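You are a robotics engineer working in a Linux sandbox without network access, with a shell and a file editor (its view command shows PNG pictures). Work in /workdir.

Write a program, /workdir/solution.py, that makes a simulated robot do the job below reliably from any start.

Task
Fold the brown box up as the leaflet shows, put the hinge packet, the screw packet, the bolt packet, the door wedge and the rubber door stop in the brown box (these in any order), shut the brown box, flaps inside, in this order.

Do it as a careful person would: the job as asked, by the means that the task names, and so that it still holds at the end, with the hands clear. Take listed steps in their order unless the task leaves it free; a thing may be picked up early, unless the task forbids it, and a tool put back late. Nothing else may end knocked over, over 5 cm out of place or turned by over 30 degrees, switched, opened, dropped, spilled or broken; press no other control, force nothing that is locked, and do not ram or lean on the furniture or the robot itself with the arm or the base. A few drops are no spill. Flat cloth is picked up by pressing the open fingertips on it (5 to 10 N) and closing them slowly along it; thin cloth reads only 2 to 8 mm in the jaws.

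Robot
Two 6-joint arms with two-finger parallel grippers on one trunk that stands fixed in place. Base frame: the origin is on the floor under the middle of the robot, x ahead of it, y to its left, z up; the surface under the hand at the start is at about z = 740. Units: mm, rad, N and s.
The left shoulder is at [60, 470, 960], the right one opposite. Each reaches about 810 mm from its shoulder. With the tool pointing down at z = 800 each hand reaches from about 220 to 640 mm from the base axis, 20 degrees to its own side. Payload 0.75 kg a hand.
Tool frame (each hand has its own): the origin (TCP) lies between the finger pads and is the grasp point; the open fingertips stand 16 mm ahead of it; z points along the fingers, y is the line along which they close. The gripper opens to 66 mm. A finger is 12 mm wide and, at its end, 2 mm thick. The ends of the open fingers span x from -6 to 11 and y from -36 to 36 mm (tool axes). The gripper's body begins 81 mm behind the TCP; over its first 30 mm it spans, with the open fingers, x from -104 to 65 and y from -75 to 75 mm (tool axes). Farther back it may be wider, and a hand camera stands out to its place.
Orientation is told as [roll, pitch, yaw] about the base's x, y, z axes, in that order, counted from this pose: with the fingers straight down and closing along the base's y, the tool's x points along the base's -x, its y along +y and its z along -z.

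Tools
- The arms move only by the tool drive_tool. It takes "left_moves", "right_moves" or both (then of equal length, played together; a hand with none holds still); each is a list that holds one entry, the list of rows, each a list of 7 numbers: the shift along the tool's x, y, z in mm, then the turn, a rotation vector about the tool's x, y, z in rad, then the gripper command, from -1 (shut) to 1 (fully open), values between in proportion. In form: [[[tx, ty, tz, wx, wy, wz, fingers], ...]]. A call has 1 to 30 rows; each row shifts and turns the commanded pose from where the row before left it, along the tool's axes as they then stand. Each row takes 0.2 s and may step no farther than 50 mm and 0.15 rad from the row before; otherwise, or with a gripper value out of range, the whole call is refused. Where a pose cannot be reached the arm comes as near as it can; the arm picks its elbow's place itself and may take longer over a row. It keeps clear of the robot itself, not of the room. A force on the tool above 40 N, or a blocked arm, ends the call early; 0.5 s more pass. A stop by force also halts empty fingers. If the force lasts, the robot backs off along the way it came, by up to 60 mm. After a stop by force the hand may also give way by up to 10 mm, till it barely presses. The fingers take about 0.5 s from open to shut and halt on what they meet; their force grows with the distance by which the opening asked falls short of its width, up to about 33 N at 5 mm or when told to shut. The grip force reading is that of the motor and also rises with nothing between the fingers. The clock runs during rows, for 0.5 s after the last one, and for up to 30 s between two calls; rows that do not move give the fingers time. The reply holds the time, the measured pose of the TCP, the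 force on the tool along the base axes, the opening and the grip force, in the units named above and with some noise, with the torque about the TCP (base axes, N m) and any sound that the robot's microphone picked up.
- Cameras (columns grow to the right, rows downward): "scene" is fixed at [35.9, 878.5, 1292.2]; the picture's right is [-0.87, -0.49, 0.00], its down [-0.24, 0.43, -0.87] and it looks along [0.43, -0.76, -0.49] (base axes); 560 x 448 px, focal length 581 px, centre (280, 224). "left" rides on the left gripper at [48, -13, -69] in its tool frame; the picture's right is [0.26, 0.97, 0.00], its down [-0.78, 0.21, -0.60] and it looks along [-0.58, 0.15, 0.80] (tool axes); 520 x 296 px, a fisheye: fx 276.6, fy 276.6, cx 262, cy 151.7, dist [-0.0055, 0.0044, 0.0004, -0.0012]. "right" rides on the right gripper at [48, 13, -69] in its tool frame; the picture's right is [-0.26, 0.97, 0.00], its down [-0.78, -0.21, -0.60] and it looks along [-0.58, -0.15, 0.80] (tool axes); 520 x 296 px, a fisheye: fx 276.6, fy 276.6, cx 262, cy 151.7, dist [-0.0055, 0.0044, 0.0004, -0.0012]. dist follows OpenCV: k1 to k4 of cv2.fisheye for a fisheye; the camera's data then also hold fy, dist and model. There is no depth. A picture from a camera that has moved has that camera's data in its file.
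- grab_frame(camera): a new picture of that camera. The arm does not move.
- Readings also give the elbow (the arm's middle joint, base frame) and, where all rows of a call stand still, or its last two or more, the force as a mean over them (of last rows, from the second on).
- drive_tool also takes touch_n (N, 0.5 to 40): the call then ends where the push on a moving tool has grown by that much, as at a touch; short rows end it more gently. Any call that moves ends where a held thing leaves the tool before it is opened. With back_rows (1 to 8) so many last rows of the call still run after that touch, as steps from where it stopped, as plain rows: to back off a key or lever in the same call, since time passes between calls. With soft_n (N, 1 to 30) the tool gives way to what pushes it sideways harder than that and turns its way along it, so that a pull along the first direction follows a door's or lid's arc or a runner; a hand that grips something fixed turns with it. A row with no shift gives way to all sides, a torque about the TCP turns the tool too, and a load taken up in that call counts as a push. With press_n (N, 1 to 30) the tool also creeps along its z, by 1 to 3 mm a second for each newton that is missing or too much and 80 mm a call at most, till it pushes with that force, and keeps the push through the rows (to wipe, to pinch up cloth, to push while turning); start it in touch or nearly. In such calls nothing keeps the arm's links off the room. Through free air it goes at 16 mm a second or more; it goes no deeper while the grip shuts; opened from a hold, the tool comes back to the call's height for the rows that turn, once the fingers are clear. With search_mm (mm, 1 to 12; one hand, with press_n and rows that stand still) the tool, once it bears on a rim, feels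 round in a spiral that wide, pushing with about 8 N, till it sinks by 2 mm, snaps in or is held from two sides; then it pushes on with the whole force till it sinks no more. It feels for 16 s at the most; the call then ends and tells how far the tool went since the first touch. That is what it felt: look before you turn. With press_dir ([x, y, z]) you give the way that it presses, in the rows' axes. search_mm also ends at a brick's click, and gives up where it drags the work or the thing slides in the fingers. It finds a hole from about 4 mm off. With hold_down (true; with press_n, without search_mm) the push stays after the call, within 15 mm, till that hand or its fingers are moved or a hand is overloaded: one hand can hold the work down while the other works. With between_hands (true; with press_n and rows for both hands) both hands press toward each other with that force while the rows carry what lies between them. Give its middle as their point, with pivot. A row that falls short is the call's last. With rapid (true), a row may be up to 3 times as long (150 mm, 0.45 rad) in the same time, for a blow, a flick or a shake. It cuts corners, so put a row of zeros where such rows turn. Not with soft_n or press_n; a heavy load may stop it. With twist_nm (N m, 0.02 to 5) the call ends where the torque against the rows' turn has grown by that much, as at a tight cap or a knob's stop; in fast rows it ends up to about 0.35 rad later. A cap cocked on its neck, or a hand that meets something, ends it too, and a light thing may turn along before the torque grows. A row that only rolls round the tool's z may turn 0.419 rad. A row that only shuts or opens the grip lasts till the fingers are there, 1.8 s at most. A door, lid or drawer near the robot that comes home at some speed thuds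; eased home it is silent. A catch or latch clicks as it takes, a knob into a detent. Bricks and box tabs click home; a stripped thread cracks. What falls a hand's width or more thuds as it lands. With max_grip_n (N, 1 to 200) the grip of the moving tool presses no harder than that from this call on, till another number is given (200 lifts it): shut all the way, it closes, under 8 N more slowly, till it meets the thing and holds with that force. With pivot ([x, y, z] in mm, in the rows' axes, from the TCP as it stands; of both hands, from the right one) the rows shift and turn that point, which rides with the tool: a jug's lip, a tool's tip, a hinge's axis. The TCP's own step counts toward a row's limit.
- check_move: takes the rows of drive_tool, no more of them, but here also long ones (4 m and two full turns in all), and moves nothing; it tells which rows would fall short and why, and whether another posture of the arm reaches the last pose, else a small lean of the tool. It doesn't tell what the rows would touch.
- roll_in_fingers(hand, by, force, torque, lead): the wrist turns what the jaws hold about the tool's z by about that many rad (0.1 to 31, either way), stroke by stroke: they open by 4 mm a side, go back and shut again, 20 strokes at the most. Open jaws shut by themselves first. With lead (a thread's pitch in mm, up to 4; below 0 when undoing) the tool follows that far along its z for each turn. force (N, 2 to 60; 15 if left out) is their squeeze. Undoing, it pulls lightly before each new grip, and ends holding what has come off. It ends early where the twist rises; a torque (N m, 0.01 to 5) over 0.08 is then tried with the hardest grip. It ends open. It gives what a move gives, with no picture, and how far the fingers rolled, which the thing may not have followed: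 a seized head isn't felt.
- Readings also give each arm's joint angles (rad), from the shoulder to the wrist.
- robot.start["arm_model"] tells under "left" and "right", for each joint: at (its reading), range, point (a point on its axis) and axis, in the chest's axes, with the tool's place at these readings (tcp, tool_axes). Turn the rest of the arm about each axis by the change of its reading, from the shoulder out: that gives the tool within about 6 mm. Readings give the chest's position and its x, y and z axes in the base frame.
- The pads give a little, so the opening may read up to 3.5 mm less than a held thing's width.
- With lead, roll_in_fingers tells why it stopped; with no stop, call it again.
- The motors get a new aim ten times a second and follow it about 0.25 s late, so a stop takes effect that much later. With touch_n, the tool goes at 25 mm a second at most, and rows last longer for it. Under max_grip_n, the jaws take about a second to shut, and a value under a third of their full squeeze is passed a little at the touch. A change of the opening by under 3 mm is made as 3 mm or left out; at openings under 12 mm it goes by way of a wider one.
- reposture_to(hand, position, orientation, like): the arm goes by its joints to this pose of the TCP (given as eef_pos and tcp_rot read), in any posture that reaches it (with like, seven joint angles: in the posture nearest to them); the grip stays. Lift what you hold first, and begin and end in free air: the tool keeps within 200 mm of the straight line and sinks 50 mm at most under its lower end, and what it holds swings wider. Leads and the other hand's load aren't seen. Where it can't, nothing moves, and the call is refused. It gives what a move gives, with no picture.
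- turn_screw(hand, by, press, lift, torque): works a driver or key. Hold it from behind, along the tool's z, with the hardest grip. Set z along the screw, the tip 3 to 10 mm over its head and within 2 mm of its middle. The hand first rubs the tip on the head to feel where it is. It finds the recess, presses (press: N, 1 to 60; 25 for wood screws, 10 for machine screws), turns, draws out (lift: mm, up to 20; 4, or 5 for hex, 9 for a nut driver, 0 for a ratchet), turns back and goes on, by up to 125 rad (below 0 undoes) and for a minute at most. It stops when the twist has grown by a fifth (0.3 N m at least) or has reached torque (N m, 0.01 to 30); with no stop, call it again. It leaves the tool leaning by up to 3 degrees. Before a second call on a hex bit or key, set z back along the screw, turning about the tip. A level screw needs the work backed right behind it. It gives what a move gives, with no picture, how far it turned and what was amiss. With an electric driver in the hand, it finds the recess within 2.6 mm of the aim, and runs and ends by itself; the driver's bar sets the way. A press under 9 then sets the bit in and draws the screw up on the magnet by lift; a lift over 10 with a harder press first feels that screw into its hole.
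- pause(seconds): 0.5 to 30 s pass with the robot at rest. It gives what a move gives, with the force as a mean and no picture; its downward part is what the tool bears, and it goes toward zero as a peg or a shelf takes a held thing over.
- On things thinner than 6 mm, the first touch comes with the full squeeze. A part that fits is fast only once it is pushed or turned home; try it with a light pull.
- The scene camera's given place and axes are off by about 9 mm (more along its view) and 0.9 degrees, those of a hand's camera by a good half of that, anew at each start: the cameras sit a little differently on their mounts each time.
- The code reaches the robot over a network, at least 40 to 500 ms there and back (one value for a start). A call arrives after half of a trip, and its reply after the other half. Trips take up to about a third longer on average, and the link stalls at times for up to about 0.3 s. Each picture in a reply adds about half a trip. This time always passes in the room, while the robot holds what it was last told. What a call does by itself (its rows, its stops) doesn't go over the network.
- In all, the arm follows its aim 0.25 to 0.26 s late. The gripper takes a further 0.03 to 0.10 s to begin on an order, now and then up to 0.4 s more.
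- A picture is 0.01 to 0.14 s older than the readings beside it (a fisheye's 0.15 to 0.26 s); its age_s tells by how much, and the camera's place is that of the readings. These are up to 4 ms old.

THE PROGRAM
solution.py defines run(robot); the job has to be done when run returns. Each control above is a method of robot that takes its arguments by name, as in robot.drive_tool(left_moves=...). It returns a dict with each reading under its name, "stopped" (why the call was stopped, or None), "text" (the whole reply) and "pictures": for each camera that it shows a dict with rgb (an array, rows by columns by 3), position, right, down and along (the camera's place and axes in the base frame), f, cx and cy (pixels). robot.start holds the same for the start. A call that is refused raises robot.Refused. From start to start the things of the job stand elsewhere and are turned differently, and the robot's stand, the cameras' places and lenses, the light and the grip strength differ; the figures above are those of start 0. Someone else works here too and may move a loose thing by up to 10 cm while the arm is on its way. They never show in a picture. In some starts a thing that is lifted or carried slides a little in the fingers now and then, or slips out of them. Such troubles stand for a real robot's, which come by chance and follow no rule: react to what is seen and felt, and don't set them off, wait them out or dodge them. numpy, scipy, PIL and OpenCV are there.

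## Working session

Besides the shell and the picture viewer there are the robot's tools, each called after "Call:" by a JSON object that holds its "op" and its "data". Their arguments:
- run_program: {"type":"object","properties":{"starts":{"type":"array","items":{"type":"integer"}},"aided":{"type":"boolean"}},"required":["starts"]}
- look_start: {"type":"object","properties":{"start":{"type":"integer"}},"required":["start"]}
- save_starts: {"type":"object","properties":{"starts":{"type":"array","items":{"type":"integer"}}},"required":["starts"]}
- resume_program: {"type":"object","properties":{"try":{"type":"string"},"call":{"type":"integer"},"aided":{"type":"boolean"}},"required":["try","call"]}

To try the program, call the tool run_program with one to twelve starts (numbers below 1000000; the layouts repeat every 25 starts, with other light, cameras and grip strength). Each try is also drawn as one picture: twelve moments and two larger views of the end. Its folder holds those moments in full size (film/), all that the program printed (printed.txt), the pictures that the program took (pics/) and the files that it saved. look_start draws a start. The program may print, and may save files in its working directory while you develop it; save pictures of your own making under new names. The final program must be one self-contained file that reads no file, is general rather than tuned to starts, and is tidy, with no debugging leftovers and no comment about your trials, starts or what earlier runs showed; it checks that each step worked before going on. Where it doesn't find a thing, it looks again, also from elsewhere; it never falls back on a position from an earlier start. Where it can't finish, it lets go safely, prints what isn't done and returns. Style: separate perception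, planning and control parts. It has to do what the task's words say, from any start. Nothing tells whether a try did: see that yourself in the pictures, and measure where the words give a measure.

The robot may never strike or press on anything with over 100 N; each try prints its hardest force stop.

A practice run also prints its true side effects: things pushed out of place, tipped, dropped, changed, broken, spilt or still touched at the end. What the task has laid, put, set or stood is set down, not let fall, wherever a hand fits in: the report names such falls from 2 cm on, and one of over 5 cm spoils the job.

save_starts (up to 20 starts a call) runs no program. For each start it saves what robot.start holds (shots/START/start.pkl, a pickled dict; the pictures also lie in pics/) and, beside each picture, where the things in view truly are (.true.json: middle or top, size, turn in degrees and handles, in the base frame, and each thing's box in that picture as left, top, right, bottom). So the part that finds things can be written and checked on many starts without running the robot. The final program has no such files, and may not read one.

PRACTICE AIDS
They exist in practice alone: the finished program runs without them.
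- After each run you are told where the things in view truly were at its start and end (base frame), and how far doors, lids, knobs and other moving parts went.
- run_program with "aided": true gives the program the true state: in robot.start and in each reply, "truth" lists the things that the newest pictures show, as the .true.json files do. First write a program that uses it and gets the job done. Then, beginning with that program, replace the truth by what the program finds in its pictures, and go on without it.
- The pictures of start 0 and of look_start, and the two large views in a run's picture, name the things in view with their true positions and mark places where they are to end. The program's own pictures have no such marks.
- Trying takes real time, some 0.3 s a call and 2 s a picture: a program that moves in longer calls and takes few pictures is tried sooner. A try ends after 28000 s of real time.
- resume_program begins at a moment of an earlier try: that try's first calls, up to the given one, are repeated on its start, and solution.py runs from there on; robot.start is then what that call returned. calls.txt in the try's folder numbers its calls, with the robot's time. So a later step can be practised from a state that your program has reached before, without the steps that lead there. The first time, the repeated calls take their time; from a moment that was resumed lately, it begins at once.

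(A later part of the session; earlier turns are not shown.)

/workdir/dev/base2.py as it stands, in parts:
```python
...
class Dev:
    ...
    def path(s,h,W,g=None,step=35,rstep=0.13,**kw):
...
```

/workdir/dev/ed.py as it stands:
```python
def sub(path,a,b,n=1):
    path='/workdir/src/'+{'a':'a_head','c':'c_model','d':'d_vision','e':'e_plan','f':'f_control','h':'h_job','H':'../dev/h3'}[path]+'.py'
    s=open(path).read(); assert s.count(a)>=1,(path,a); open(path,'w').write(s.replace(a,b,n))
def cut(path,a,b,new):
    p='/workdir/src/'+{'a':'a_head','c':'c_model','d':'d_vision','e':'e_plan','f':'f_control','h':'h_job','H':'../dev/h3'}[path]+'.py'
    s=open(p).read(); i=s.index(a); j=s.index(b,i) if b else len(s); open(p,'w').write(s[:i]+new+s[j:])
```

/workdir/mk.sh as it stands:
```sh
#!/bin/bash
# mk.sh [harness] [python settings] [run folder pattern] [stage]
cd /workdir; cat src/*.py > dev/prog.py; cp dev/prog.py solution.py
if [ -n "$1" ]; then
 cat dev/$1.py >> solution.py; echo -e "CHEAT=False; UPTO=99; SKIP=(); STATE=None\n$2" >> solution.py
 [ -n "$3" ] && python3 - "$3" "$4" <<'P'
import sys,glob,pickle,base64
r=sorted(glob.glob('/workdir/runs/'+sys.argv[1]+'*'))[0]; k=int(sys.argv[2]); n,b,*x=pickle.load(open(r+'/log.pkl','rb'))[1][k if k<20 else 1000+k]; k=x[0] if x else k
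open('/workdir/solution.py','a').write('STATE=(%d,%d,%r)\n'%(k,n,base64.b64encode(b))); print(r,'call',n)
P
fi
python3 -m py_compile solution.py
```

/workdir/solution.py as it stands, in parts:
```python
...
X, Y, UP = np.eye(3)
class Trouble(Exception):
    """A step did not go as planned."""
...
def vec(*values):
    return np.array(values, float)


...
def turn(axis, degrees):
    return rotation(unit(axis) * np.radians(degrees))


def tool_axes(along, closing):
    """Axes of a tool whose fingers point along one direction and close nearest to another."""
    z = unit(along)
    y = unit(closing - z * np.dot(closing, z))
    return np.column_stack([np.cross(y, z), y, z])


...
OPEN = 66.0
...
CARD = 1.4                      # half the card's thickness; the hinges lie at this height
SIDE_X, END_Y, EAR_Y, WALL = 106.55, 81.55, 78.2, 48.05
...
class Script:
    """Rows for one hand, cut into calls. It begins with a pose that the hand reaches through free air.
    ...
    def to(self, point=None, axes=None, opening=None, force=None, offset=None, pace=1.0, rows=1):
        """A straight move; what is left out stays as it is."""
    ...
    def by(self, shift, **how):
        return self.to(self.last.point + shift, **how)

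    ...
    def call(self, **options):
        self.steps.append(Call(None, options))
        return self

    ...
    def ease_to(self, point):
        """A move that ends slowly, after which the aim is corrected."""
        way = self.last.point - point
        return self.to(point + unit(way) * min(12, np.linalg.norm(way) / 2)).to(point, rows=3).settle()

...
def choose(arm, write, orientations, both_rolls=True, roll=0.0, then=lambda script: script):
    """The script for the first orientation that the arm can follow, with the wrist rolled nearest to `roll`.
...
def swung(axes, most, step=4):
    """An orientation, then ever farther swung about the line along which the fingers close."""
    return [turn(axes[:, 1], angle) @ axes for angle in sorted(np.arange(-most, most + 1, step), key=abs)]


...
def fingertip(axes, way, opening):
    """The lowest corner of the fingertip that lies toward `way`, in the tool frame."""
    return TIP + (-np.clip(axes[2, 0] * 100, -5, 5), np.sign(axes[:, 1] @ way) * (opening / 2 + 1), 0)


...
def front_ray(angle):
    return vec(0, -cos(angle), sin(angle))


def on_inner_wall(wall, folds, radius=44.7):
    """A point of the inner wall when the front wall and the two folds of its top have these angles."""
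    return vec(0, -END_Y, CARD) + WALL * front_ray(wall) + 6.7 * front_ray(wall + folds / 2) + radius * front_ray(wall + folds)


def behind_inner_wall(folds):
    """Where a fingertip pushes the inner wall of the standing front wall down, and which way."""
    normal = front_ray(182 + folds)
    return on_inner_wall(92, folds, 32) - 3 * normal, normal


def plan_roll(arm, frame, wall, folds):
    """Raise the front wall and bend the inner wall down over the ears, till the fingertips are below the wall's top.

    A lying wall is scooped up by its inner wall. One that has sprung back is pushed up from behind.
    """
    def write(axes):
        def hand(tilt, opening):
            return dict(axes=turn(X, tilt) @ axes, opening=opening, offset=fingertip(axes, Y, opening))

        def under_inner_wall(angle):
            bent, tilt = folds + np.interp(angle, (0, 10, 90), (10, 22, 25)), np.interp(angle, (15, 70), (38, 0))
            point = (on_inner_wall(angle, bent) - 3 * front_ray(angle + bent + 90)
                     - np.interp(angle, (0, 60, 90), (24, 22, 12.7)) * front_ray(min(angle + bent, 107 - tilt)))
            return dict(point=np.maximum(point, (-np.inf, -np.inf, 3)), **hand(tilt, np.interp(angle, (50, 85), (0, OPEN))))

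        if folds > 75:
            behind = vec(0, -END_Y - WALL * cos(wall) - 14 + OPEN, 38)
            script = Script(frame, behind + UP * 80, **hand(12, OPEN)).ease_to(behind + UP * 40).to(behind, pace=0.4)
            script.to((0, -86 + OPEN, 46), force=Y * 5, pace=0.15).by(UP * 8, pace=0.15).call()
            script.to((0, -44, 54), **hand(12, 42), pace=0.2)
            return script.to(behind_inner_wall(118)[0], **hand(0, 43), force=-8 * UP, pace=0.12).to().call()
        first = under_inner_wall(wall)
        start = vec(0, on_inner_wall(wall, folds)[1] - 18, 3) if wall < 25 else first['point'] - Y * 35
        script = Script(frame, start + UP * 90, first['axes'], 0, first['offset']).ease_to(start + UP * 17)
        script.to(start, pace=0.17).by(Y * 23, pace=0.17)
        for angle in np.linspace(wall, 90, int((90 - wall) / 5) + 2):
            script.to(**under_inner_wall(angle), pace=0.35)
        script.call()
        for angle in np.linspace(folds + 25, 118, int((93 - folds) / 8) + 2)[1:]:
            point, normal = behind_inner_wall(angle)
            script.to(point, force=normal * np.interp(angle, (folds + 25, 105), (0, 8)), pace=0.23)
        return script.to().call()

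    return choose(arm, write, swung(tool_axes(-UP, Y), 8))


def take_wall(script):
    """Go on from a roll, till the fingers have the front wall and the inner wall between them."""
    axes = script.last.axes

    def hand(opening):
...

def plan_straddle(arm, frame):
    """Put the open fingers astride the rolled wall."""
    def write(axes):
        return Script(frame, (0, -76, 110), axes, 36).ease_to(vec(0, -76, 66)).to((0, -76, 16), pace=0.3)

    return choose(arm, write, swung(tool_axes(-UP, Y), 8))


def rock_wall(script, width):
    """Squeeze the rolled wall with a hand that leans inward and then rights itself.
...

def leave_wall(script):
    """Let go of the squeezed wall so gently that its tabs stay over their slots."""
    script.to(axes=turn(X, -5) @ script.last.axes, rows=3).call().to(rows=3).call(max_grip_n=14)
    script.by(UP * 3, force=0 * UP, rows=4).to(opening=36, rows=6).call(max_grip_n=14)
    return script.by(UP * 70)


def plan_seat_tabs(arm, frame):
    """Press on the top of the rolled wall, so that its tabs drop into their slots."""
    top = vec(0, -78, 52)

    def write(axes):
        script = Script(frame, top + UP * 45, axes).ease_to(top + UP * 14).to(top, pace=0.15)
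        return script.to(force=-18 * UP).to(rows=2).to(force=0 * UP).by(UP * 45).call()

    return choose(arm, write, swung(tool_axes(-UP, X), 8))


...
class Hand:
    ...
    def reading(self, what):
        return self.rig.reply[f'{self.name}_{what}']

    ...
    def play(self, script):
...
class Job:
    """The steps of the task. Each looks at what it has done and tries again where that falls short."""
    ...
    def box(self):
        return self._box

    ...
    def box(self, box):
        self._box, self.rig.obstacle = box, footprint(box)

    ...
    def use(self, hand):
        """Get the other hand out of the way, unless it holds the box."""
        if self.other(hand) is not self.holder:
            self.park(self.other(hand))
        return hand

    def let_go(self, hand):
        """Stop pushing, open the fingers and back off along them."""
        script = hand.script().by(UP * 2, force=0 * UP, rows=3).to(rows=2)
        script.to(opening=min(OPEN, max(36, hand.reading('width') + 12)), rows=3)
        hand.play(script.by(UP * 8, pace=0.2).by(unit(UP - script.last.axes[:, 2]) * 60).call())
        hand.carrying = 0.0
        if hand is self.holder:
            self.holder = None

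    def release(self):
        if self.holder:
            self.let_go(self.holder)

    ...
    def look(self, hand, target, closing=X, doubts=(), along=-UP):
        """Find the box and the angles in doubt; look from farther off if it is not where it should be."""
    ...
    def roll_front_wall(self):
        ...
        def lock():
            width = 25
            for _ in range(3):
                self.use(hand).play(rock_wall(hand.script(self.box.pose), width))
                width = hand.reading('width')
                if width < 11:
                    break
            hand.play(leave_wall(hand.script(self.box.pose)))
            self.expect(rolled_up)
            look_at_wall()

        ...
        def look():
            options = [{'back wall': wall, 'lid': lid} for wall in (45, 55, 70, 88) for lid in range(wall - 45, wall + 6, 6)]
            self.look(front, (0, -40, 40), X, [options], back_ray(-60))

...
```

```bash
cd /workdir; cat dev/ed.py; python3 - <<'E'
import sys; sys.path.insert(0,'dev')
from ed import *
cut('e','def plan_roll(','def plan_straddle(','''def plan_roll(arm, frame, wall, folds):
    """Raise the front wall and bend the inner wall down over the ears.

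    The inner finger scoops a lying wall up by its inner wall. Where that hangs over, the outer finger pushes the wall up.
    """
    def write(axes):
        def hand(tilt, opening, way=Y):
            return dict(axes=turn(X, tilt) @ axes, opening=opening, offset=fingertip(axes, way, opening))

        def under_inner_wall(angle):
            bent, tilt = folds + np.interp(angle, (0, 10, 90), (10, 22, 25)), np.interp(angle, (15, 70), (38, 0))
            point = (on_inner_wall(angle, bent) - 3 * front_ray(angle + bent + 90)
                     - np.interp(angle, (0, 60, 90), (24, 22, 12.7)) * front_ray(min(angle + bent, 107 - tilt)))
            return dict(point=np.maximum(point, (-np.inf, -np.inf, 3)), **hand(tilt, np.interp(angle, (50, 85), (0, OPEN))))

        if folds > 75:
            behind, back_off = vec(0, -END_Y, CARD) + 38 * front_ray(wall) - 9 * front_ray(wall + 90), front_ray(52)
            script = Script(frame, behind + back_off * 40 + UP * 50, **hand(38, OPEN, -Y)).ease_to(behind + back_off * 40)
            script.to(behind, pace=0.3).to((0, -END_Y - 2, 40), force=Y * 4, pace=0.2).call().to(**hand(38, 48, -Y), rows=3)
            point, normal = behind_inner_wall(118)
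            return script.to(point, **hand(0, 40), force=normal * 6, pace=0.4).to().call()
        first = under_inner_wall(wall)
        start = vec(0, on_inner_wall(wall, folds)[1] - 18, 3) if wall < 25 else first['point'] - Y * 35
        script = Script(frame, start + UP * 90, first['axes'], 0, first['offset']).ease_to(start + UP * 17)
        script.to(start, pace=0.17).by(Y * 23, pace=0.17)
        for angle in np.linspace(wall, 90, int((90 - wall) / 5) + 2):
            script.to(**under_inner_wall(angle), pace=0.35)
        script.call()
        for angle in np.linspace(folds + 25, 118, int((93 - folds) / 8) + 2)[1:]:
            point, normal = behind_inner_wall(angle)
            script.to(point, force=normal * np.interp(angle, (folds + 25, 105), (0, 8)), pace=0.23)
        return script.to().call()

    return choose(arm, write, swung(tool_axes(-UP, Y), 8))


def take_wall(script):
    """Go on from a roll, till the fingers have the front wall and the inner wall between them down to the floor.

    The inner fingertip stays on the inner wall's face till that is steep; before, its edge would jam between the pads.
    """
    axes = script.last.axes

    def hand(opening):
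        return dict(opening=opening, offset=fingertip(axes, Y, opening))

    script.to(**hand(41), rows=3).to(behind_inner_wall(132)[0], **hand(36), pace=0.15)
    script.to((0, -63, 23), **hand(20), force=-3 * UP, pace=0.1).to().call()
    return script.to((0, -59, 9), **hand(24), force=-6 * UP, pace=0.12).call()


''')
cut('e','def leave_wall(','def plan_seat_tabs(','''def leave_wall(script):
    """Let go of the squeezed wall so gently that its tabs stay over their slots."""
    script.to(axes=turn(X, -5) @ script.last.axes, rows=3).call().to(rows=3).call(max_grip_n=14)
    script.to(opening=20, rows=6).call(max_grip_n=14)
    return script.by(UP * 5, force=0 * UP, rows=3).to(opening=OPEN, rows=3).by(UP * 70)


''')
sub('h','''            width = 25
            for _ in range(3):
                self.use(hand).play(rock_wall(hand.script(self.box.pose), width))
                width = hand.reading('width')
                if width < 11:
                    break
''','''            width = 23
            for _ in range(3):
                self.use(hand).play(rock_wall(hand.script(self.box.pose), width))
                width = hand.reading('width')
                if width > 31:
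                    raise Trouble('the inner wall has jammed between the fingers')
                if width < 11:
                    break
''')
sub('h',"max(36, hand.reading('width') + 12)), rows=3)","max(36, hand.reading('width') + (12 if self.packed else 30))), rows=3)")
E
cat > dev/x4.py <<'E'
def exp(job):
    hand=job.front; hand.play(plan_roll(hand.arm,job.box.pose,0,13))
    hand.play(take_wall(hand.script(job.box.pose)))
    job.release(); job.use(hand); job.let_go(hand)
    options = [dict(zip(WALLS, (wall, total * share, total * (1 - share)))) for wall in range(0, 61, 10) for total, share in ((15, 0.9), (30, 0.8), (50, 0.7), (75, 0.6), (100, 0.5), (115, 0.45))]
    job.look(hand, (0, -70, 20), doubts=[options])
    job.roll_front_wall()
_steps=Job.steps
Job.steps=lambda job:_steps(job)[:5]+[('exp',lambda:exp(job))]
E
./mk.sh h3 "CHEAT=True; SPY={5:WALLS}" 063_start2 270; cat dev/x4.py >> solution.py
```

```text
def sub(path,a,b,n=1):
    path='/workdir/src/'+{'a':'a_head','c':'c_model','d':'d_vision','e':'e_plan','f':'f_control','h':'h_job','H':'../dev/h3'}[path]+'.py'
    s=open(path).read(); assert s.count(a)>=1,(path,a); open(path,'w').write(s.replace(a,b,n))
def cut(path,a,b,new):
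    p='/workdir/src/'+{'a':'a_head','c':'c_model','d':'d_vision','e':'e_plan','f':'f_control','h':'h_job','H':'../dev/h3'}[path]+'.py'
    s=open(p).read(); i=s.index(a); j=s.index(b,i) if b else len(s); open(p,'w').write(s[:i]+new+s[j:])
/workdir/runs/063_start2 call 270
```

Call:
{"op": "resume_program", "data": {"try": "063_start2", "call": 270, "aided": true}}

```text
start 2: the program ran to its end; ended at 779 s after 70 calls; force stops 0; side effects: none; picture: runs/066_start2/film.png
truly, at the start (base frame, mm): brown box middle [426.0, -146.0, 741.0], turned 33.0 degrees; hinge packet middle [515.0, 300.0, 749.0], turned -39.0 degrees; brown box inside top [425.0, -145.0, 743.0], turned 33.0 degrees; screw packet middle [663.0, 267.0, 750.0], turned 45.0 degrees; bolt packet middle [329.0, 359.0, 749.0], turned 79.0 degrees; door wedge middle [449.0, -466.0, 750.0], turned 81.0 degrees; rubber door stop middle [376.0, -403.0, 750.0], turned -92.0 degrees; brown box left side middle [316.0, -217.0, 741.0], turned to 0.0 degrees (shut 90.0, open 0.0); brown box left front ear middle [374.0, -307.0, 741.0], turned to -0.0 degrees (shut 90.0, open 0.0); brown box front wall middle [483.0, -235.0, 741.0], turned to -0.0 degrees (shut 90.0, open 0.0); brown box left back ear middle [259.0, -129.0, 741.0], turned to 0.0 degrees (shut 90.0, open 0.0); brown box back wall middle [368.0, -58.0, 741.0], turned to -0.0 degrees (shut 90.0, open 0.0); brown box wall top middle [498.0, -258.0, 741.0], turned to -0.0 degrees (shut 90.0, open 0.0); brown box inner wall middle [512.0, -281.0, 741.0], turned to -0.0 degrees (shut 90.0, open 0.0); brown box lid flap middle [262.0, 108.0, 741.0], turned to 0.0 degrees (shut 90.0, open 0.0); brown box lid middle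 [314.0, 27.0, 741.0], turned to -0.0 degrees (shut 90.0, open 0.0)
truly, at the end (base frame, mm): brown box middle [409.0, -43.0, 742.0], turned -1.0 degrees; brown box inside top [409.0, -42.0, 743.0], turned -1.0 degrees; screw packet middle [663.0, 267.0, 750.0], turned 45.0 degrees; bolt packet middle [319.0, 442.0, 749.0], turned 90.0 degrees; door wedge middle [449.0, -466.0, 750.0], turned 81.0 degrees; rubber door stop middle [376.0, -403.0, 750.0], turned -92.0 degrees; brown box lid flap middle [412.0, 259.0, 741.0], turned to 0.0 degrees (shut 90.0, open 0.0); brown box left lid wing middle [291.0, 167.0, 742.0], turned to 0.2 degrees (shut 90.0, open 0.0); brown box lid middle [411.0, 163.0, 741.0], turned to 0.0 degrees (shut 90.0, open 0.0); brown box wall top middle [409.0, -122.0, 790.0], turned to 88.2 degrees (shut 90.0, open 0.0); brown box left front ear middle [331.0, -121.0, 766.0], turned to 89.6 degrees (shut 90.0, open 0.0); brown box front wall middle [409.0, -125.0, 766.0], turned to 89.4 degrees (shut 90.0, open 0.0); brown box inner wall middle [409.0, -118.0, 766.0], turned to 90.9 degrees (shut 90.0, open 0.0); brown box right front ear middle [486.0, -123.0, 766.0], turned to 89.6 degrees (shut 90.0, open 0.0); brown box right lid wing middle [532.0, 165.0, 742.0], turned to 0.2 degrees (shut 90.0, open 0.0); brown box left back ear middle [329.0, 45.0, 766.0], turned to 69.3 degrees (shut 90.0, open 0.0)
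truly, parts that move: brown box left side turns from 90 (shut) to 0 (open) degrees: 0 at the start, 0 to 90 on the way, 89.2 at the end; brown box left front ear turns from 90 (shut) to 0 (open) degrees: -0 at the start, -0 to 92 on the way, 89.6 at the end; brown box front wall turns from 90 (shut) to 0 (open) degrees: -0 at the start, -0 to 90.6 on the way, 89.4 at the end; brown box left back ear turns from 90 (shut) to 0 (open) degrees: 0 at the start, 0 to 86.6 on the way, 69.3 at the end; brown box back wall turns from 90 (shut) to 0 (open) degrees: -0 at the start, -0.9 to 0.2 on the way, -0 at the end; brown box wall top turns from 90 (shut) to 0 (open) degrees: -0 at the start, -0 to 96.8 on the way, 88.2 at the end; brown box inner wall turns from 90 (shut) to 0 (open) degrees: -0 at the start, -0 to 109.6 on the way, 90.9 at the end; brown box lid flap turns from 90 (shut) to 0 (open) degrees: 0 at the start, 0 to 0 on the way, 0 at the end
```

```bash
cd /workdir/dev; python3 lg.py 066 270 500 rm | paste -sd' ' | sed 's/ \([0-9]\{3\} [rl ]\)/\n\1/g; s/  */ /g' ; cat ../runs/066*/out.txt
```

```text
271 r [-1 -198 20] [-1 -198 20] z[-0 39] F[-4 -0 3] w0.0 g21 -> 402,-56,741 y0 t0 iw2.0 wt14.7 fw0.0
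273 r [7 -116 73] [6 -132 71] z[0 7] F[-5 -7 3] w16.4 g0 -> 404,-54,741 y1 t0 iw13.6 wt46.3 fw39.9
275 r [6 -63 82] [5 -128 82] z[1 -0] F[-6 -7 1] w65.1 g0 -> 404,-54,741 y1 t0 iw10.2 wt39.1 fw82.9
277 r [6 -47 40] [6 -113 40] z[1 -0] F[2 6 8] w66.0 g2 -> 404,-54,741 y1 t0 wt91.4 fw86.0 iw26.5
279 r [4 -63 26] [4 -82 26] z[1 0] F[3 4 10] w18.9 g6 -> 404,-55,741 y1 t0 wt96.8 iw62.1 fw88.7
281 r [3 -58 13] [3 -82 13] z[1 -0] F[-6 -4 11] w24.2 g7 -> 404,-55,741 y1 t0 iw62.2 fw88.7 wt96.7
283 -> 407,-60,742 y1 t0 iw78.7 fw88.6 wt84.9
285 -> 407,-60,742 y1 t0 iw77.9 fw88.6 wt85.7
287 r [5 -46 79] [4 -98 79] z[1 0] F[-1 0 -3] w52.4 g0 -> 406,-43,742 y-1 t0 iw44.5 wt55.4 fw50.3
289 r [-56 -124 193] [9 -124 194] z[1 -0] F[7 5 1] w65.7 g0 -> 406,-43,742 y-1 t0 iw44.5 wt55.4 fw50.3
291 look [403. -40.8 740.5] 0 {'front wall': 46, 'wall top': 52, 'inner wall': 59}
292 r [-57 -328 230] [-57 -394 230] z[0 -0] F[5 1 1] w65.7 g0 -> 406,-43,742 y-1 t0 wt55.4 iw44.5 fw50.3
294 -> 406,-43,742 y-1 t0 iw44.5 fw50.3
296 -> 407,-46,741 y-1 t0 iw44.4 fw49.9
298 r [-56 -182 176] [10 -182 177] z[1 -0] F[-5 -3 -1] w65.7 g0 -> 407,-46,741 y-1 t0 iw44.4 fw49.9
300 look [404.7 -43.8 739.3] 0 {}
301 r [1 -85 96] [1 -137 56] z[0 38] F[1 1 2] w65.7 g0 -> 407,-46,741 y-1 t0 iw44.4 wt55.4 fw49.9
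303 r [1 -33 81] [1 -85 40] z[0 37] F[-4 -7 -2] w66.0 g1 -> 407,-46,741 y-1 t0 wt54.1 iw44.4 fw90.6
305 r [4 -50 34] [3 -91 35] z[1 -1] F[-4 -2 3] w40.3 g2 -> 408,-45,741 y0 t0 wt65.0 iw65.0 fw86.6
307 r [2 -66 19] [2 -85 20] z[1 -1] F[2 2 5] w19.5 g4 -> 408,-45,741 y0 t0 iw76.3 fw88.6 wt87.0
309 r [2 -61 7] [2 -85 7] z[1 -1] F[-5 -5 6] w23.9 g4 -> 408,-45,741 y0 t0 iw73.9 fw88.7 wt88.6
311 -> 408,-45,741 y0 t0 iw73.9 fw88.7 wt88.6
313 -> 408,-45,741 y0 t0 iw73.9 fw88.7 wt88.6
315 r [3 -60 5] [3 -89 9] z[1 -9] F[-8 -9 14] w29.1 g0 -> 408,-46,741 y0 t0 iw71.5 fw88.6 wt87.8
317 r [4 -72 5] [4 -80 5] z[1 0] F[6 6 2] w8.1 g26 -> 410,-42,742 y0 t1 fw90.0 iw109.6 wt70.5
319 r [4 -73 4] [3 -82 5] z[1 -4] F[-5 -4 8] w8.4 g28 -> 409,-43,741 y0 t0 fw90.4 iw105.7 wt74.6
321 r [4 -73 4] [4 -82 5] z[1 -4] F[1 1 8] w8.7 g15 -> 409,-43,741 y0 t0 fw90.2 iw105.6 wt74.7
323 r [4 -71 4] [4 -91 6] z[1 -5] F[-3 -3 11] w19.2 g0 -> 410,-43,741 y-1 t0 fw89.6 iw101.9 wt77.1
325 r [5 -46 78] [5 -112 83] z[1 -5] F[-0 -0 -3] w65.7 g0 -> 410,-43,742 y-1 t0 wt77.3 iw101.7 fw89.6
327 r [-57 -122 193] [8 -123 194] z[1 -1] F[6 6 0] w65.7 g0 -> 410,-43,742 y-1 t0 wt77.3 iw101.7 fw89.6
329 look [406.1 -42.5 737.9] 0 {'front wall': 90, 'wall top': 87, 'inner wall': 93}
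330 r [-29 -78 65] [37 -79 66] z[1 0] F[2 1 2] w65.7 g0 -> 410,-43,742 y-1 t0 wt77.3 iw101.7 fw89.6
332 r [-31 -78 63] [35 -79 64] z[1 -0] F[2 0 2] w65.7 g0 -> 410,-43,742 y-1 t0 wt77.3 iw101.7 fw89.6
334 r [-34 -78 94] [32 -79 93] z[-0 0] F[-1 -1 -3] w65.7 g0 click, click -> 409,-43,742 y-1 t0 wt88.2 iw90.9 fw89.4
336 r [-61 -124 191] [5 -124 191] z[-0 1] F[6 6 -1] w65.7 g0 -> 409,-43,742 y-1 t0 wt88.2 fw89.4 iw90.9
338 look [406.4 -42.6 738.5] 0 {'front wall': 89, 'wall top': 88, 'inner wall': 93}
339 r [-64 -323 230] [-64 -389 229] z[0 1] F[5 2 1] w65.7 g0 -> 409,-43,742 y-1 t0 wt88.2 fw89.4 iw90.9
start 19:29:40
== 5 exp call 270 t None real 0 cpu 1
291 r 403,-41,-0 d[ 3. -2.] -1 s0.98/156 *fw 46/50 *wt 52/55 *iw 59/44 lbe 87/69
300 r 405,-44,-0 d[ 2. -2.] -1 s0.58/82 rbe 84/69
329 r 406,-43,-0 d[ 4. -0.] -1 s0.45/74 *fw 90/90 *wt 87/77 *iw 93/102 fle 86/90
   ! 334 None click, click
338 r 406,-43,-0 d[ 3. -0.] -1 s0.83/138 *fw 89/89 *wt 88/88 *iw 93/91 fle 86/90
== end call 340 t 779.0 real 282 cpu 10 rows 370
```

```bash
cd /workdir; python3 - <<'E'
import sys; sys.path.insert(0,'dev')
from ed import *
sub('h','''        script.to(opening=min(OPEN, max(36, hand.reading('width') + (12 if self.packed else 30))), rows=3)
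''','''        cramped = hand is self.holder or self.packed
        script.to(opening=np.clip(hand.reading('width') + 12, 36, OPEN) if cramped else OPEN, rows=3)
''')
E
cat src/d_vision.py; cat dev/lk.py dev/dbg.py
```

```text
# ======================================================================================
# Perception
# ======================================================================================

def stated_camera(picture):
    u, _, v = np.linalg.svd(np.column_stack([picture[axis] for axis in ('right', 'down', 'along')]))
    return Pose(vec(*picture['position']), u @ v)


def sample(image, pixels):
    return map_coordinates(image, [pixels[..., 1], pixels[..., 0]], order=1, mode='nearest')


def ramp(value, low, high):
    return np.clip((value - low) / (high - low), 0, 1)


class View:
    """One picture of a hand camera and where it was taken from."""

    def __init__(self, picture, arm, opening=OPEN):
        self.arm, self.lens, self.opening = arm, picture, opening
        self.joints = arm.inverse(stated_camera(picture).then(arm.mount.inverse()))
        self.camera = arm.true_camera(self.joints)
        self.clear = self._beside_fingers(picture['rgb'].shape[:2], opening)
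        rgb = picture['rgb'].astype(np.float32)
        red, blue = rgb[..., 0], rgb[..., 2]
        red += ramp(red, 244, 252) * np.maximum(0, np.minimum(1.4 * blue - red, 1.2 * (red - blue)))     # overexposed card
        self.rgb = cv2.GaussianBlur(rgb, (0, 0), 0.7)
        self.grey = self.rgb.mean(2)
        warmth = self.rgb[..., 0] - self.rgb[..., 2]
        level = np.median(self.grey[warmth >= np.percentile(warmth, 92)])
        self.brightness = self.grey / level
        self.warmth = warmth / level
        self.chroma = warmth / (self.grey + 0.35 * level)
        self.light = np.log(self.brightness + 0.05)

    def tool_pixels(self, points):
        return self.project(self.arm.mount.nudged(self.arm.errors[10:]).inward(points))

    def _beside_fingers(self, shape, opening):
        """1 where the picture is not hidden by the hand's own fingers, else 0."""
        back = np.linspace(0, 78, 7)[:, None]
        outline = np.vstack([(vec(8.2, 0, 16) + back * vec(0.255, 0.3, -1))[::-1],
                             vec(-2, 0, 16) + back * vec(-0.18, 0, -1), vec(0, 30, -75)]) + Y * opening / 2
        hidden = np.zeros(shape, np.uint8)
        for sign in (1, -1):
            cv2.fillPoly(hidden, [np.int32(self.tool_pixels(outline * [1, sign, 1]))], 1)
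        return np.pad(1.0 - cv2.dilate(hidden, np.ones((13, 13)))[4:-4, 4:-4], 4)

    def project(self, points):
        """Pixels of points given in the camera's frame."""
        radius = np.hypot(points[..., 0], points[..., 1]) + 1e-9
        angle = np.arctan2(radius, points[..., 2])
        bent = angle * np.polyval([*self.lens['dist'][::-1], 1], angle ** 2)
        return points[..., :2] * (self.lens['f'] * bent / radius)[..., None] + (self.lens['cx'], self.lens['cy'])

    def pixels(self, points):
        return self.project(self.camera.inward(points))

    def on_plane(self, pixels, height):
        """Where the rays of these pixels meet a level plane."""
        flat = (np.asarray(pixels, float) - (self.lens['cx'], self.lens['cy'])) / self.lens['f']
        bent = np.linalg.norm(flat, axis=-1, keepdims=True) + 1e-9
        angle = bent / np.polyval([*self.lens['dist'][::-1], 1], bent ** 2)
        rays = np.concatenate([flat / bent * np.sin(angle), np.cos(angle)], -1) @ self.camera.axes.T
        return self.camera.origin + rays * (height - self.camera.origin[2]) / np.minimum(rays[..., 2:], -1e-3)


class Edges:
    """The edges of the box that a view should show: outlines, edges between two faces, and creases."""

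    OUTLINE, BETWEEN, CREASE = range(3)

    def __init__(self, view, box, panels=NAMES, in_picture=True):
        self.view, shape = view, Shape(box.angles)
        eye = box.pose.inward(view.camera.origin)
        chosen = np.flatnonzero(np.isin(EDGE_PANEL, [NAMES.index(name) for name in panels]))
        if in_picture:
            chosen = chosen[sample(view.clear, view.pixels(box.pose.outward(shape.edge_points(chosen)))) > 0.5]
        points, own = shape.edge_points(chosen), EDGE_PANEL[chosen]
        depth = np.linalg.norm(points - eye, axis=1)
        across = np.cross(shape.edge_tangents(chosen), points - eye)
        across *= (depth / view.lens['f'] / (np.linalg.norm(across, axis=1) + 1e-9))[:, None]
        far_a, near_a, near_b, far_b = (shape.trace(eye, points + across * px) for px in (-3, -0.4, 0.4, 3))
        seen = (np.minimum(near_a[1], near_b[1]) > depth - 3) & ((near_a[0] == own) | (near_b[0] == own))
        card = np.array([hit[0] >= 0 for hit in (far_a, near_a, near_b, far_b)])
        outline = (card[0] == card[1]) & (card[2] == card[3]) & (card[1] != card[2])

        def unlike(a, b):
            with np.errstate(invalid='ignore'):
                return (np.sum(a[2] * b[2], 1) < 0.9) | ((a[0] != b[0]) & (np.abs(a[1] - b[1]) > 8))

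        between = card.all(0) & unlike(near_a, near_b) & unlike(far_a, far_b)
        crease = card.all(0) & EDGE_CREASE[chosen] & ~unlike(far_a, far_b) & (far_a[2][:, 2] > 0.95) \
            & (EDGE_POINT[chosen, 2] > 0)
        keep = seen & (outline | between | crease)
        self.chosen = chosen[keep]
        self.kind = np.select([outline, between], [self.OUTLINE, self.BETWEEN], self.CREASE)[keep]
        self.points = points[keep]
        self.across = (across * np.where(card[1], 1, -1)[:, None])[keep]        # one pixel long, off the card
        self.scale = view.lens['f'] / depth[keep]                               # pixels per mm

    def in_picture(self, box):
        """Pixels of the edge points and the unit normals there."""
        points = Shape(box.angles).edge_points(self.chosen)
        at, beside, ahead = (self.view.pixels(box.pose.outward(points + shift)) for shift in
                             (0, self.across, Shape(box.angles).edge_tangents(self.chosen)))
        normals = (ahead - at)[:, ::-1] * (1, -1)
        normals *= (np.sign(np.sum(normals * (beside - at), 1)) / (np.linalg.norm(normals, axis=1) + 1e-9))[:, None]
        return at, normals

    def strength(self, at, normals, offsets):
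        """How much each place along each normal looks like its kind of edge; 1 is a clear edge."""
        view, result = self.view, np.zeros((len(at), len(offsets)))
        for kind in np.unique(self.kind):
            mine = self.kind == kind

            def read(image, shift):
                return sample(image, at[mine, None] + normals[mine, None] * (offsets + shift)[..., None])

            if kind == self.OUTLINE:
                by_colour = (read(view.warmth, -1) - read(view.warmth, 1)) / 0.12 \
                    * ramp(read(view.chroma, -2) - read(view.chroma, 2), 0.04, 0.12)
                by_glare = (read(view.light, -1) - read(view.light, 1)) / 0.3 \
                    * ramp(read(view.rgb[..., 1], -2), 205, 225) * ramp(read(view.chroma, -2), 0.08, 0.12)
                value = np.maximum(by_colour, by_glare) * ramp(read(view.brightness, 3), 0.2, 0.3)
            elif kind == self.BETWEEN:
                value = np.abs(read(view.light, -1) - read(view.light, 1)) / 0.12 \
                    * ramp(np.minimum(read(view.chroma, -2.5), read(view.chroma, 2.5)), 0.12, 0.2)
            else:
                mm = self.scale[mine, None]
                value = (np.minimum(read(view.light, -4 * mm), read(view.light, 4 * mm))
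                         - (read(view.light, -mm) + read(view.light, mm)) / 2) / 0.04
            result[mine] = value * (read(view.clear, 0) > 0.5)
        return result

    def match(self, box, window):
        """The best edge near each point: its pixel, the normal and a weight."""
        at, normals = self.in_picture(box)
        offsets = np.linspace(-window, window, 2 * int(min(window * 4, 24)) + 1)
        strength = self.strength(at, normals, offsets)
        best = (np.maximum(strength, 0) * (1 - 0.3 * (offsets / window) ** 2)).argmax(1)
        weight = ramp(strength[np.arange(len(at)), best], 0.3, 0.9) * (np.abs(offsets[best]) < window)
        weight *= vec(1, 0.5, 0.4 * (window < 5))[self.kind]
        return at + normals * offsets[best, None], normals, weight

    def unhidden(self, box):
        """Which points have nothing dark, such as the other hand, before or behind them."""
        at, normals = self.in_picture(box)
        return np.minimum(*(sample(self.view.brightness, at + normals * px) for px in (-3, 3))) > 0.27

    def support(self, box, window=1.5):
        """For each point, how clearly the picture has an edge there (0 to 1)."""
        at, normals = self.in_picture(box)
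        return ramp(self.strength(at, normals, np.linspace(-window, window, 5)).max(1), 0.3, 0.9)


Fit = namedtuple('Fit', 'box covariance support count')


def refine(view, box, hinges=(), spread=(20, 20, 2, 0.005, 0.005, 0.1), windows=(8, 5, 3, 2), panels=NAMES):
    """Fit the box's pose and some hinge angles to the edges near the given guess.

    `spread` is how far the pose may be off (shifts and turns in the box's own axes), `hinges` how far their angles.
    """
    hinges = dict(hinges)
    spread = np.r_[spread, list(hinges.values())]
    x = np.zeros(len(spread))

    def moved(x):
        return Box(box.pose.nudged(x[:6]), {**box.angles, **{h: box.angles.get(h, 0) + d for h, d in zip(hinges, x[6:])}})

    information = np.diag(spread ** -2.0)
    for window in windows:
        edges = Edges(view, moved(x), panels)
        if len(edges.chosen) < 12:
            return Fit(box, np.diag(spread ** 2), 0.0, 0)
        found, normals, weight = edges.match(moved(x), window)

        def misses(x):
            trial = moved(x)
            return np.sum((view.pixels(trial.pose.outward(Shape(trial.angles).edge_points(edges.chosen))) - found) * normals, 1)

        miss = misses(x)
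        steps = np.r_[[0.05] * 3, [2e-4] * 3, [0.05] * len(hinges)]
        slope = np.column_stack([(misses(x + step) - miss) / step.sum() for step in np.diag(steps)])
        change = np.zeros(len(x))
        for tolerance in np.geomspace(window, max(0.5, window / 6), 6):
            trust = weight / (1 + ((miss + slope @ change) / tolerance) ** 2) / max(1.0, window / 3) ** 2
            information = slope.T @ (slope * trust[:, None]) + np.diag(spread ** -2.0)
            change = -np.linalg.solve(information, slope.T @ (trust * miss) + x / spread ** 2)
        x += change
    support = edges.support(moved(x))[(edges.kind == Edges.OUTLINE) & edges.unhidden(moved(x))]
    return Fit(moved(x), np.linalg.inv(information), support.sum() / max(1, len(support)), support.sum())


def search(view, box, shift, yaws, step, panels=NAMES, best=1):
    """Guesses from sliding and turning the box over the table till its outline lies on the card's."""
    edges = Edges(view, box, panels, in_picture=shift < 30)
    outline = np.flatnonzero(edges.kind == Edges.OUTLINE)
    outline = outline[::max(1, len(outline) // 110)]
    margin = (edges.across * edges.scale[:, None])[outline] * step * 0.7
    probes = np.stack([edges.points[outline] - margin, edges.points[outline] + margin])
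    grid = np.arange(-(shift // step), shift // step + 1) * step
    shifts = np.array([(x, y, 0) for x in grid for y in grid])
    guesses = []
    for yaw in yaws:
        axes = turn(UP, yaw) @ box.pose.axes
        pixels = view.pixels((probes @ axes.T + box.pose.origin)[None] + shifts[:, None, None])
        column, row = np.moveaxis(np.clip(pixels.round().astype(int), 0, np.array(view.grey.shape[::-1]) - 1), -1, 0)
        chroma, clear = view.chroma[row, column], view.clear[row, column].min(1)
        scores = np.sum((ramp(chroma[:, 0] - chroma[:, 1], 0.03, 0.12) - 0.35) * clear, 1)
        guesses.append((scores.max(), Box(Pose(box.pose.origin + shifts[scores.argmax()], axes), box.angles)))
    return [guess for _, guess in sorted(guesses, key=lambda pair: -pair[0])[:best]]


def find_flat_blank(view):
    """The flat blank anywhere before the robot, seen from an arm that is not calibrated yet."""
    middle = vec(0, 70, 0)
    fits = []
    for heading in range(0, 360, 20):
        axes = turn(UP, heading)
        start = Box(Pose(vec(410, 0, TABLE) - axes @ middle, axes), {})
        for guess in search(view, start, 220, (-7, 0, 7), 14):
            fits.append(refine(view, guess, spread=(30, 30, 15, 0.06, 0.06, 0.2), windows=(24, 16, 10)))
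    fits = sorted(fits, key=lambda fit: -fit.count)[:4]
    fits = [refine(view, fit.box, spread=(30, 30, 15, 0.06, 0.06, 0.2), windows=(10, 6, 4, 2)) for fit in fits]
    return max(fits, key=lambda fit: fit.count * fit.support)


def likeliest(view, box, options):
    """The box with those hinge angles, out of some options, for which the picture shows most of the panels' edges."""
    def score(angles):
        trial = Box(box.pose, {**box.angles, **angles})
        edges = Edges(view, trial, family(angles))
        if not len(edges.chosen):
            return 0
        worth = vec(1, 0.6, 0)[edges.kind] * edges.unhidden(trial)
        surprise = max(min(40, abs(angle - box.angles.get(hinge, 0))) for hinge, angle in angles.items())
        return np.sum((edges.support(trial) - 0.45) * worth) - (surprise / 25) ** 2

    return Box(box.pose, {**box.angles, **max(options, key=score)})


def between(hinge, low, high):
    return [{hinge: angle} for angle in np.arange(low, high + 1, 2.5)]


def locate_box(view, box, doubts, shift):
    """The box near where it is expected. Each of the `doubts` is a list of options for some hinge angles."""
    unsure = {hinge for options in doubts for hinge in options[0]}
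    box = Box(Pose.on_table(*box.pose.origin[:2], box.pose.yaw), box.angles)
    steady = [name for name in NAMES if name not in family(unsure)]
    step = 2 + shift / 12
    yaws = np.arange(-(shift // step // 2), shift // step // 2 + 1) * step * 0.6
    fits = [refine(view, guess, windows=(2 * step + 2, 6, 4, 2), panels=steady)
            for guess in search(view, box, shift, yaws, step, steady, best=2)]
    box = max(fits, key=lambda fit: fit.count * fit.support).box
    for options in doubts:
        box = likeliest(view, box, options)
    hinges = {name: 5.0 if name in unsure else 1.5 for name in NAMES if name in unsure or box.angles.get(name)}
    return refine(view, box, hinges, windows=(4, 3, 2))


LOOSE = (30, 30, 15, 0.06, 0.06, 0.2)


def track_flat_blank(view, pose, shift):
    """The flat blank near where it is expected, with all six degrees of freedom left to the picture."""
    guesses = search(view, Box(pose, {}), shift, np.linspace(-shift / 6, shift / 6, 5), shift / 7, best=2)
    fits = [refine(view, guess, spread=LOOSE, windows=(shift / 3 + 4, 10, 6, 4, 2, 2)) for guess in guesses]
    return max(fits, key=lambda fit: fit.count * fit.support)


class Calibration:
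    """Finds the arms' misreadings from many views of the blank while it lies still."""

    SPREAD = np.r_[[0.035] * 6, 0.003, 0.005, 0.015, 0.015, [4.0] * 3, [0.008] * 3]
    PLAY = np.diag(np.r_[[0.7] * 3, [0.002] * 3] ** 2)

    def __init__(self, arms):
        self.arms, self.sightings, self.fingertips, self.blank = arms, [], [], None

    def add(self, view, fit):
        seen = view.camera.inverse().then(fit.box.pose)
        whitening = np.linalg.inv(np.linalg.cholesky(fit.covariance * 4 + self.PLAY))
        self.sightings.append((view, seen, whitening))
        self.blank = self.blank or Pose.on_table(*fit.box.pose.origin[:2], fit.box.pose.yaw)
        self.solve()

    def add_fingertips(self, arm):
        """The fingertips' corners, as they stand out dark against what the views have had behind them."""
        views = [view for view, _, _ in self.sightings if view.arm is arm]
        background = np.percentile([view.brightness for view in views], 80, axis=0)
        for y, way in ((-34.0, (1, -1)), (32.6, (-0.3, -1))):
            corner = vec(8.2, y * arm.side, 16)
            left, top = views[0].tool_pixels(corner).astype(int) - 24
            window = background[top:top + 49, left:left + 49]
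            dark = np.argwhere(window < np.percentile(window, [2, 75]).mean())[:, ::-1]
            found = dark[np.argmax(dark @ (way[0] * arm.side, way[1]))]
            if found.min() > 0 and found.max() < 48:
                self.fingertips.append((views[0], corner, found + (left, top)))
        self.solve()

    def misses(self):
        rows = []
        for view, seen, whitening in self.sightings:
            off = view.arm.true_camera(view.joints).then(seen).inverse().then(self.blank)
            rows.append(whitening @ np.r_[off.origin, cv2.Rodrigues(off.axes)[0].ravel()])
        return np.array(rows)

    def solve(self):
        def residuals(x):
            self.blank = Pose.on_table(*x[:3])
            for arm, errors in zip(self.arms, x[3:].reshape(-1, 16)):
                arm.errors = errors * self.SPREAD
            tips = [(view.tool_pixels(corner) - pixel) / 1.2 for view, corner, pixel in self.fingertips]
            return np.concatenate([self.misses().ravel(), x[3:], *tips])

        start = np.concatenate([self.blank.origin[:2], [self.blank.yaw], *(arm.errors / self.SPREAD for arm in self.arms)])
        residuals(least_squares(residuals, start, loss='soft_l1', f_scale=2, max_nfev=8).x)


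def likeness(view, name):
    """A picture that is high where the colour is that of a fitting, and the levels at which to cut it."""
    red, green, blue = np.moveaxis(np.log(view.rgb + 12), -1, 0)
    yellow = np.minimum(red, green) - blue - 2 * np.maximum(red - green, 0)
    darkness = np.percentile(green[view.clear > 0], 70) - green
    return {'hinge packet': (blue - red, (0.05, 0.2, 0.35)),
            'bolt packet': (green - np.maximum(red, blue), (0.06, 0.11, 0.17)),
            'screw packet': (yellow, (0.2, 0.35, 0.5)),
            'door wedge': ((red - blue) * (yellow < 0.3), np.arange(0.34, 0.95, 0.06)),
            'rubber door stop': (darkness * (view.chroma < 0.2), np.arange(0.3, 1.4, 0.13))}[name]


def fit_outline(view, outline, corners, floor):
    """The pose on a level floor in which a convex thing has this outline, and the misfit in pixels."""
    ways = np.array([(cos(a), sin(a)) for a in range(0, 360, 10)])
    wanted = (outline @ ways.T).max(0)
    origin = view.on_plane((outline.min(0) + outline.max(0)) / 2, floor + corners[:, 2].max() / 2)
    origin[2], yaw = floor, 0.0
    for span, step in ((180, 10), (180, 6), (5, 0.5)):
        yaws = yaw + np.arange(-span, span, step)
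        turned = np.array([corners @ turn(UP, each).T for each in yaws])
        reach, along_x, along_y = ((view.pixels(turned + origin + shift) @ ways.T).max(1) for shift in (0, X, Y))
        slope = np.stack([along_x - reach, along_y - reach, np.ones_like(reach)], -1)
        steps = np.linalg.solve(slope.mT @ slope + np.diag([1e-6, 1e-6, 12]), slope.mT @ (wanted - reach)[..., None])
        misfit = np.sqrt(np.mean((wanted - reach - (slope @ steps)[..., 0]) ** 2, 1))
        best = misfit.argmin()
        origin, yaw = origin + np.r_[np.clip(steps[best, :2, 0], -40, 40), 0], yaws[best]
    return Pose(origin, turn(UP, yaw)), misfit[best]


def find_fitting(view, name, floor=TABLE):
    """The named fitting if the view shows all of it, else None."""
    image, levels = likeness(view, name)
    full_area = np.prod(np.ptp(STANCES[name][0].corners, axis=0)[:2])
    found = []
    for level in levels:
        mask = cv2.morphologyEx((image > level).astype(np.uint8), cv2.MORPH_CLOSE, np.ones((3, 3)))
        for contour in cv2.findContours(mask, cv2.RETR_LIST, cv2.CHAIN_APPROX_NONE)[0]:
            if len(contour) < 40 or cv2.contourArea(contour, True) > 0:
                continue
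            hull = cv2.convexHull(contour)
            outline, area = hull[:, 0].astype(float), cv2.contourArea(hull)
            spot = view.on_plane(outline.mean(0), floor + 10)
            scale = view.lens['f'] / np.linalg.norm(spot - view.camera.origin)
            if scale < 0.5 or not 0.3 < area / scale ** 2 / full_area < 2.2 or sample(view.clear, outline).min() < 0.5 \
                    or cv2.contourArea(contour) < 0.8 * area * (name not in PACKETS) or not on_the_table(spot):
                continue
            if name == 'door wedge' and is_printed(view, outline):
                continue
            for rarity, stance in enumerate(STANCES[name]):
                pose, misfit = fit_outline(view, outline, stance.corners, floor)
                found.append((misfit / (0.7 + 0.6 * scale) * (1.6 if rarity else 1), Fitting(name, stance, pose)))
    misfit, fitting = min(found, key=lambda pair: pair[0], default=(np.inf, None))
    DEBUG.append(misfit)
    return fitting if misfit < 1.2 else None


def is_printed(view, outline):
    """Whether a brown shape has white paper around it, like the drawings on the leaflet."""
    middle = outline.mean(0)
    around = sample(view.rgb[..., 2], middle + 2 * (outline - middle))
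    return np.percentile(around, 65) > 0.95 * np.percentile(sample(view.rgb[..., 0], middle + 0.5 * (outline - middle)), 80)


def on_the_table(point):
    return 150 < point[0] < 800 and abs(point[1]) < 750
DEBUG=[]
# lk.py run:call ... : redo logged looks and draw them
from dbg import *
def load(run):
    r=sorted(glob.glob('/workdir/runs/'+run+'*'))[0]; return pickle.load(open(r+'/log.pkl','rb'))[0]
def viewof(d):
    A=Arm(d['arm']); A.errors=d['errors']; A.mount=Pose(*d['mount']); return View(d['pic'],A,d.get('w',66))
def truth(d): return {t['name'][10:]:t['now'] for t in d['truth'] if 'now' in t}
if __name__=='__main__':
    ims=[]
    for a in sys.argv[1:]:
        run,n=a.split(':'); d=[d for k,m,d in load(run) if k=='l' and m==int(n)][0]; v=viewof(d)
        f=locate_box(v,Box(Pose(*d['box'][0]),d['box'][1]),d['doubts'],d['shift']); T=truth(d)
        ims.append(draw(v,f.box,a+' '+' '.join('%.0f/%.0f'%(f.box.angles[h],T.get(h,-99)) for o in d['doubts'] for h in o[0]),1.2))
    show(ims,2)
from prog import *
import prog,pickle,glob,sys,time
sys.path.insert(0,'/workdir'); from mont import mont
np.set_printoptions(precision=2,suppress=True,linewidth=200)
def draw(view,box,txt='',sc=1.):
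    im=view.lens['rgb'][:,:,::-1].copy(); im=cv2.resize(im,None,fx=sc,fy=sc,interpolation=cv2.INTER_CUBIC)
    if box is not None:
        e=Edges(view,box)
        if len(e.chosen):
            at,n=e.in_picture(box); s=e.support(box)
            for p,k,v in zip(at,e.kind,s): cv2.circle(im,tuple(np.round(((p+.5)*sc-.5)*16).astype(int)),16,[(0,255,0),(255,255,0),(255,0,0)][k] if v>.5 else (0,0,255),-1,cv2.LINE_AA,4)
    cv2.putText(im,txt,(5,int(285*sc)),0,.5,(0,255,255),1,cv2.LINE_AA); return im
def show(ims,cols=3): cv2.imwrite('/workdir/v/a.png',mont(ims,cols))
def truebox(things):
    A=[];B=[];ang={}
    for t in things:
        n=t['name'].replace('brown box ','')
        if t['name']=='brown box': A.append((0,0));B.append(t['centre'][:2]); yaw=t['yaw']
        if n in PANELS and 'now' in t: ang[n]=t['now']
    for t in things:
        n=t['name'].replace('brown box ','')
        if n in ang and 'ear' not in n:
            p=PANELS[n]; ch=[];k=p.parent
            while k!='base': ch.append(k); k=PANELS[k].parent
            if all(k in ang for k in ch): A.append(Shape(ang).places[p.parent].outward(p.hinge)[:2]); B.append(t['pivot'][:2])
    if not A: return None,ang
    A=np.array(A,float);B=np.array(B,float);a=A-A.mean(0);b=B-B.mean(0)
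    th=np.degrees(np.arctan2(np.sum(a[:,0]*b[:,1]-a[:,1]*b[:,0]),np.sum(a*b))) if len(A)>2 else (yaw if 'yaw' in dir() else None)
    if th is None: return None,ang
    return Pose.on_table(*(B.mean(0)-turn(UP,th)[:2,:2]@A.mean(0)),th),ang
```

```bash
cd /workdir; for d in runs/063_*; do awk -v d=${d#runs/063_} '/^==/{st=$2} match($0,/ s[01]\.[0-9]+\/[0-9]+/){split(substr($0,RSTART+2,RLENGTH-2),a,"/"); n++; if(a[1]<0.72||a[2]<26) print d,"st"st,substr($0,1,110)} END{print d,"looks",n}' $d/out.txt; done | grep -v "start2 st5" | head -80
```

```text
start0 st9 504 l 397,1,-178 d[2. 2.] -0 s0.71/52 *lid 56/66 *fl 70/57 rlw 104/98
start0 looks 47
start13 st8 527 l 407,15,-176 d[ -3. -15.] -2 s0.63/54 iw 91/95 bw 39/24
start13 looks 49
start16 st5 230 l 401,66,179 d[-14.  -1.] 0 s0.57/55 *fw 1/-0 *wt 14/14 *iw 2/-1
start16 looks 51
start17 looks 47
start18 st2 132 l 477,40,159 d[-5. -3.] -0 s0.71/140 *rs 74/72
start18 st5 581 l 384,88,179 d[-112.   98.] -88 s0.04/5 *fw -1/90 *wt 13/29 *iw 1/130
start18 looks 49
start2 looks 53
start21 st8 537 l 383,13,-178 d[-6. -3.] -1 s0.70/58 bw 36/26 rbe 86/82
start21 looks 49
start4 st8 576 l 398,3,-178 d[1. 2.] -0 s0.61/52 iw 89/93 bw 34/28
start4 looks 53
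start5 st8 449 r 389,-10,-5 d[  2. -37.] -0 s0.67/59 iw 91/95 bw 36/25
start5 looks 43
start7 st8 579 l 383,15,-179 d[5. 2.] -0 s0.70/57 bw 36/32
start7 looks 46
```

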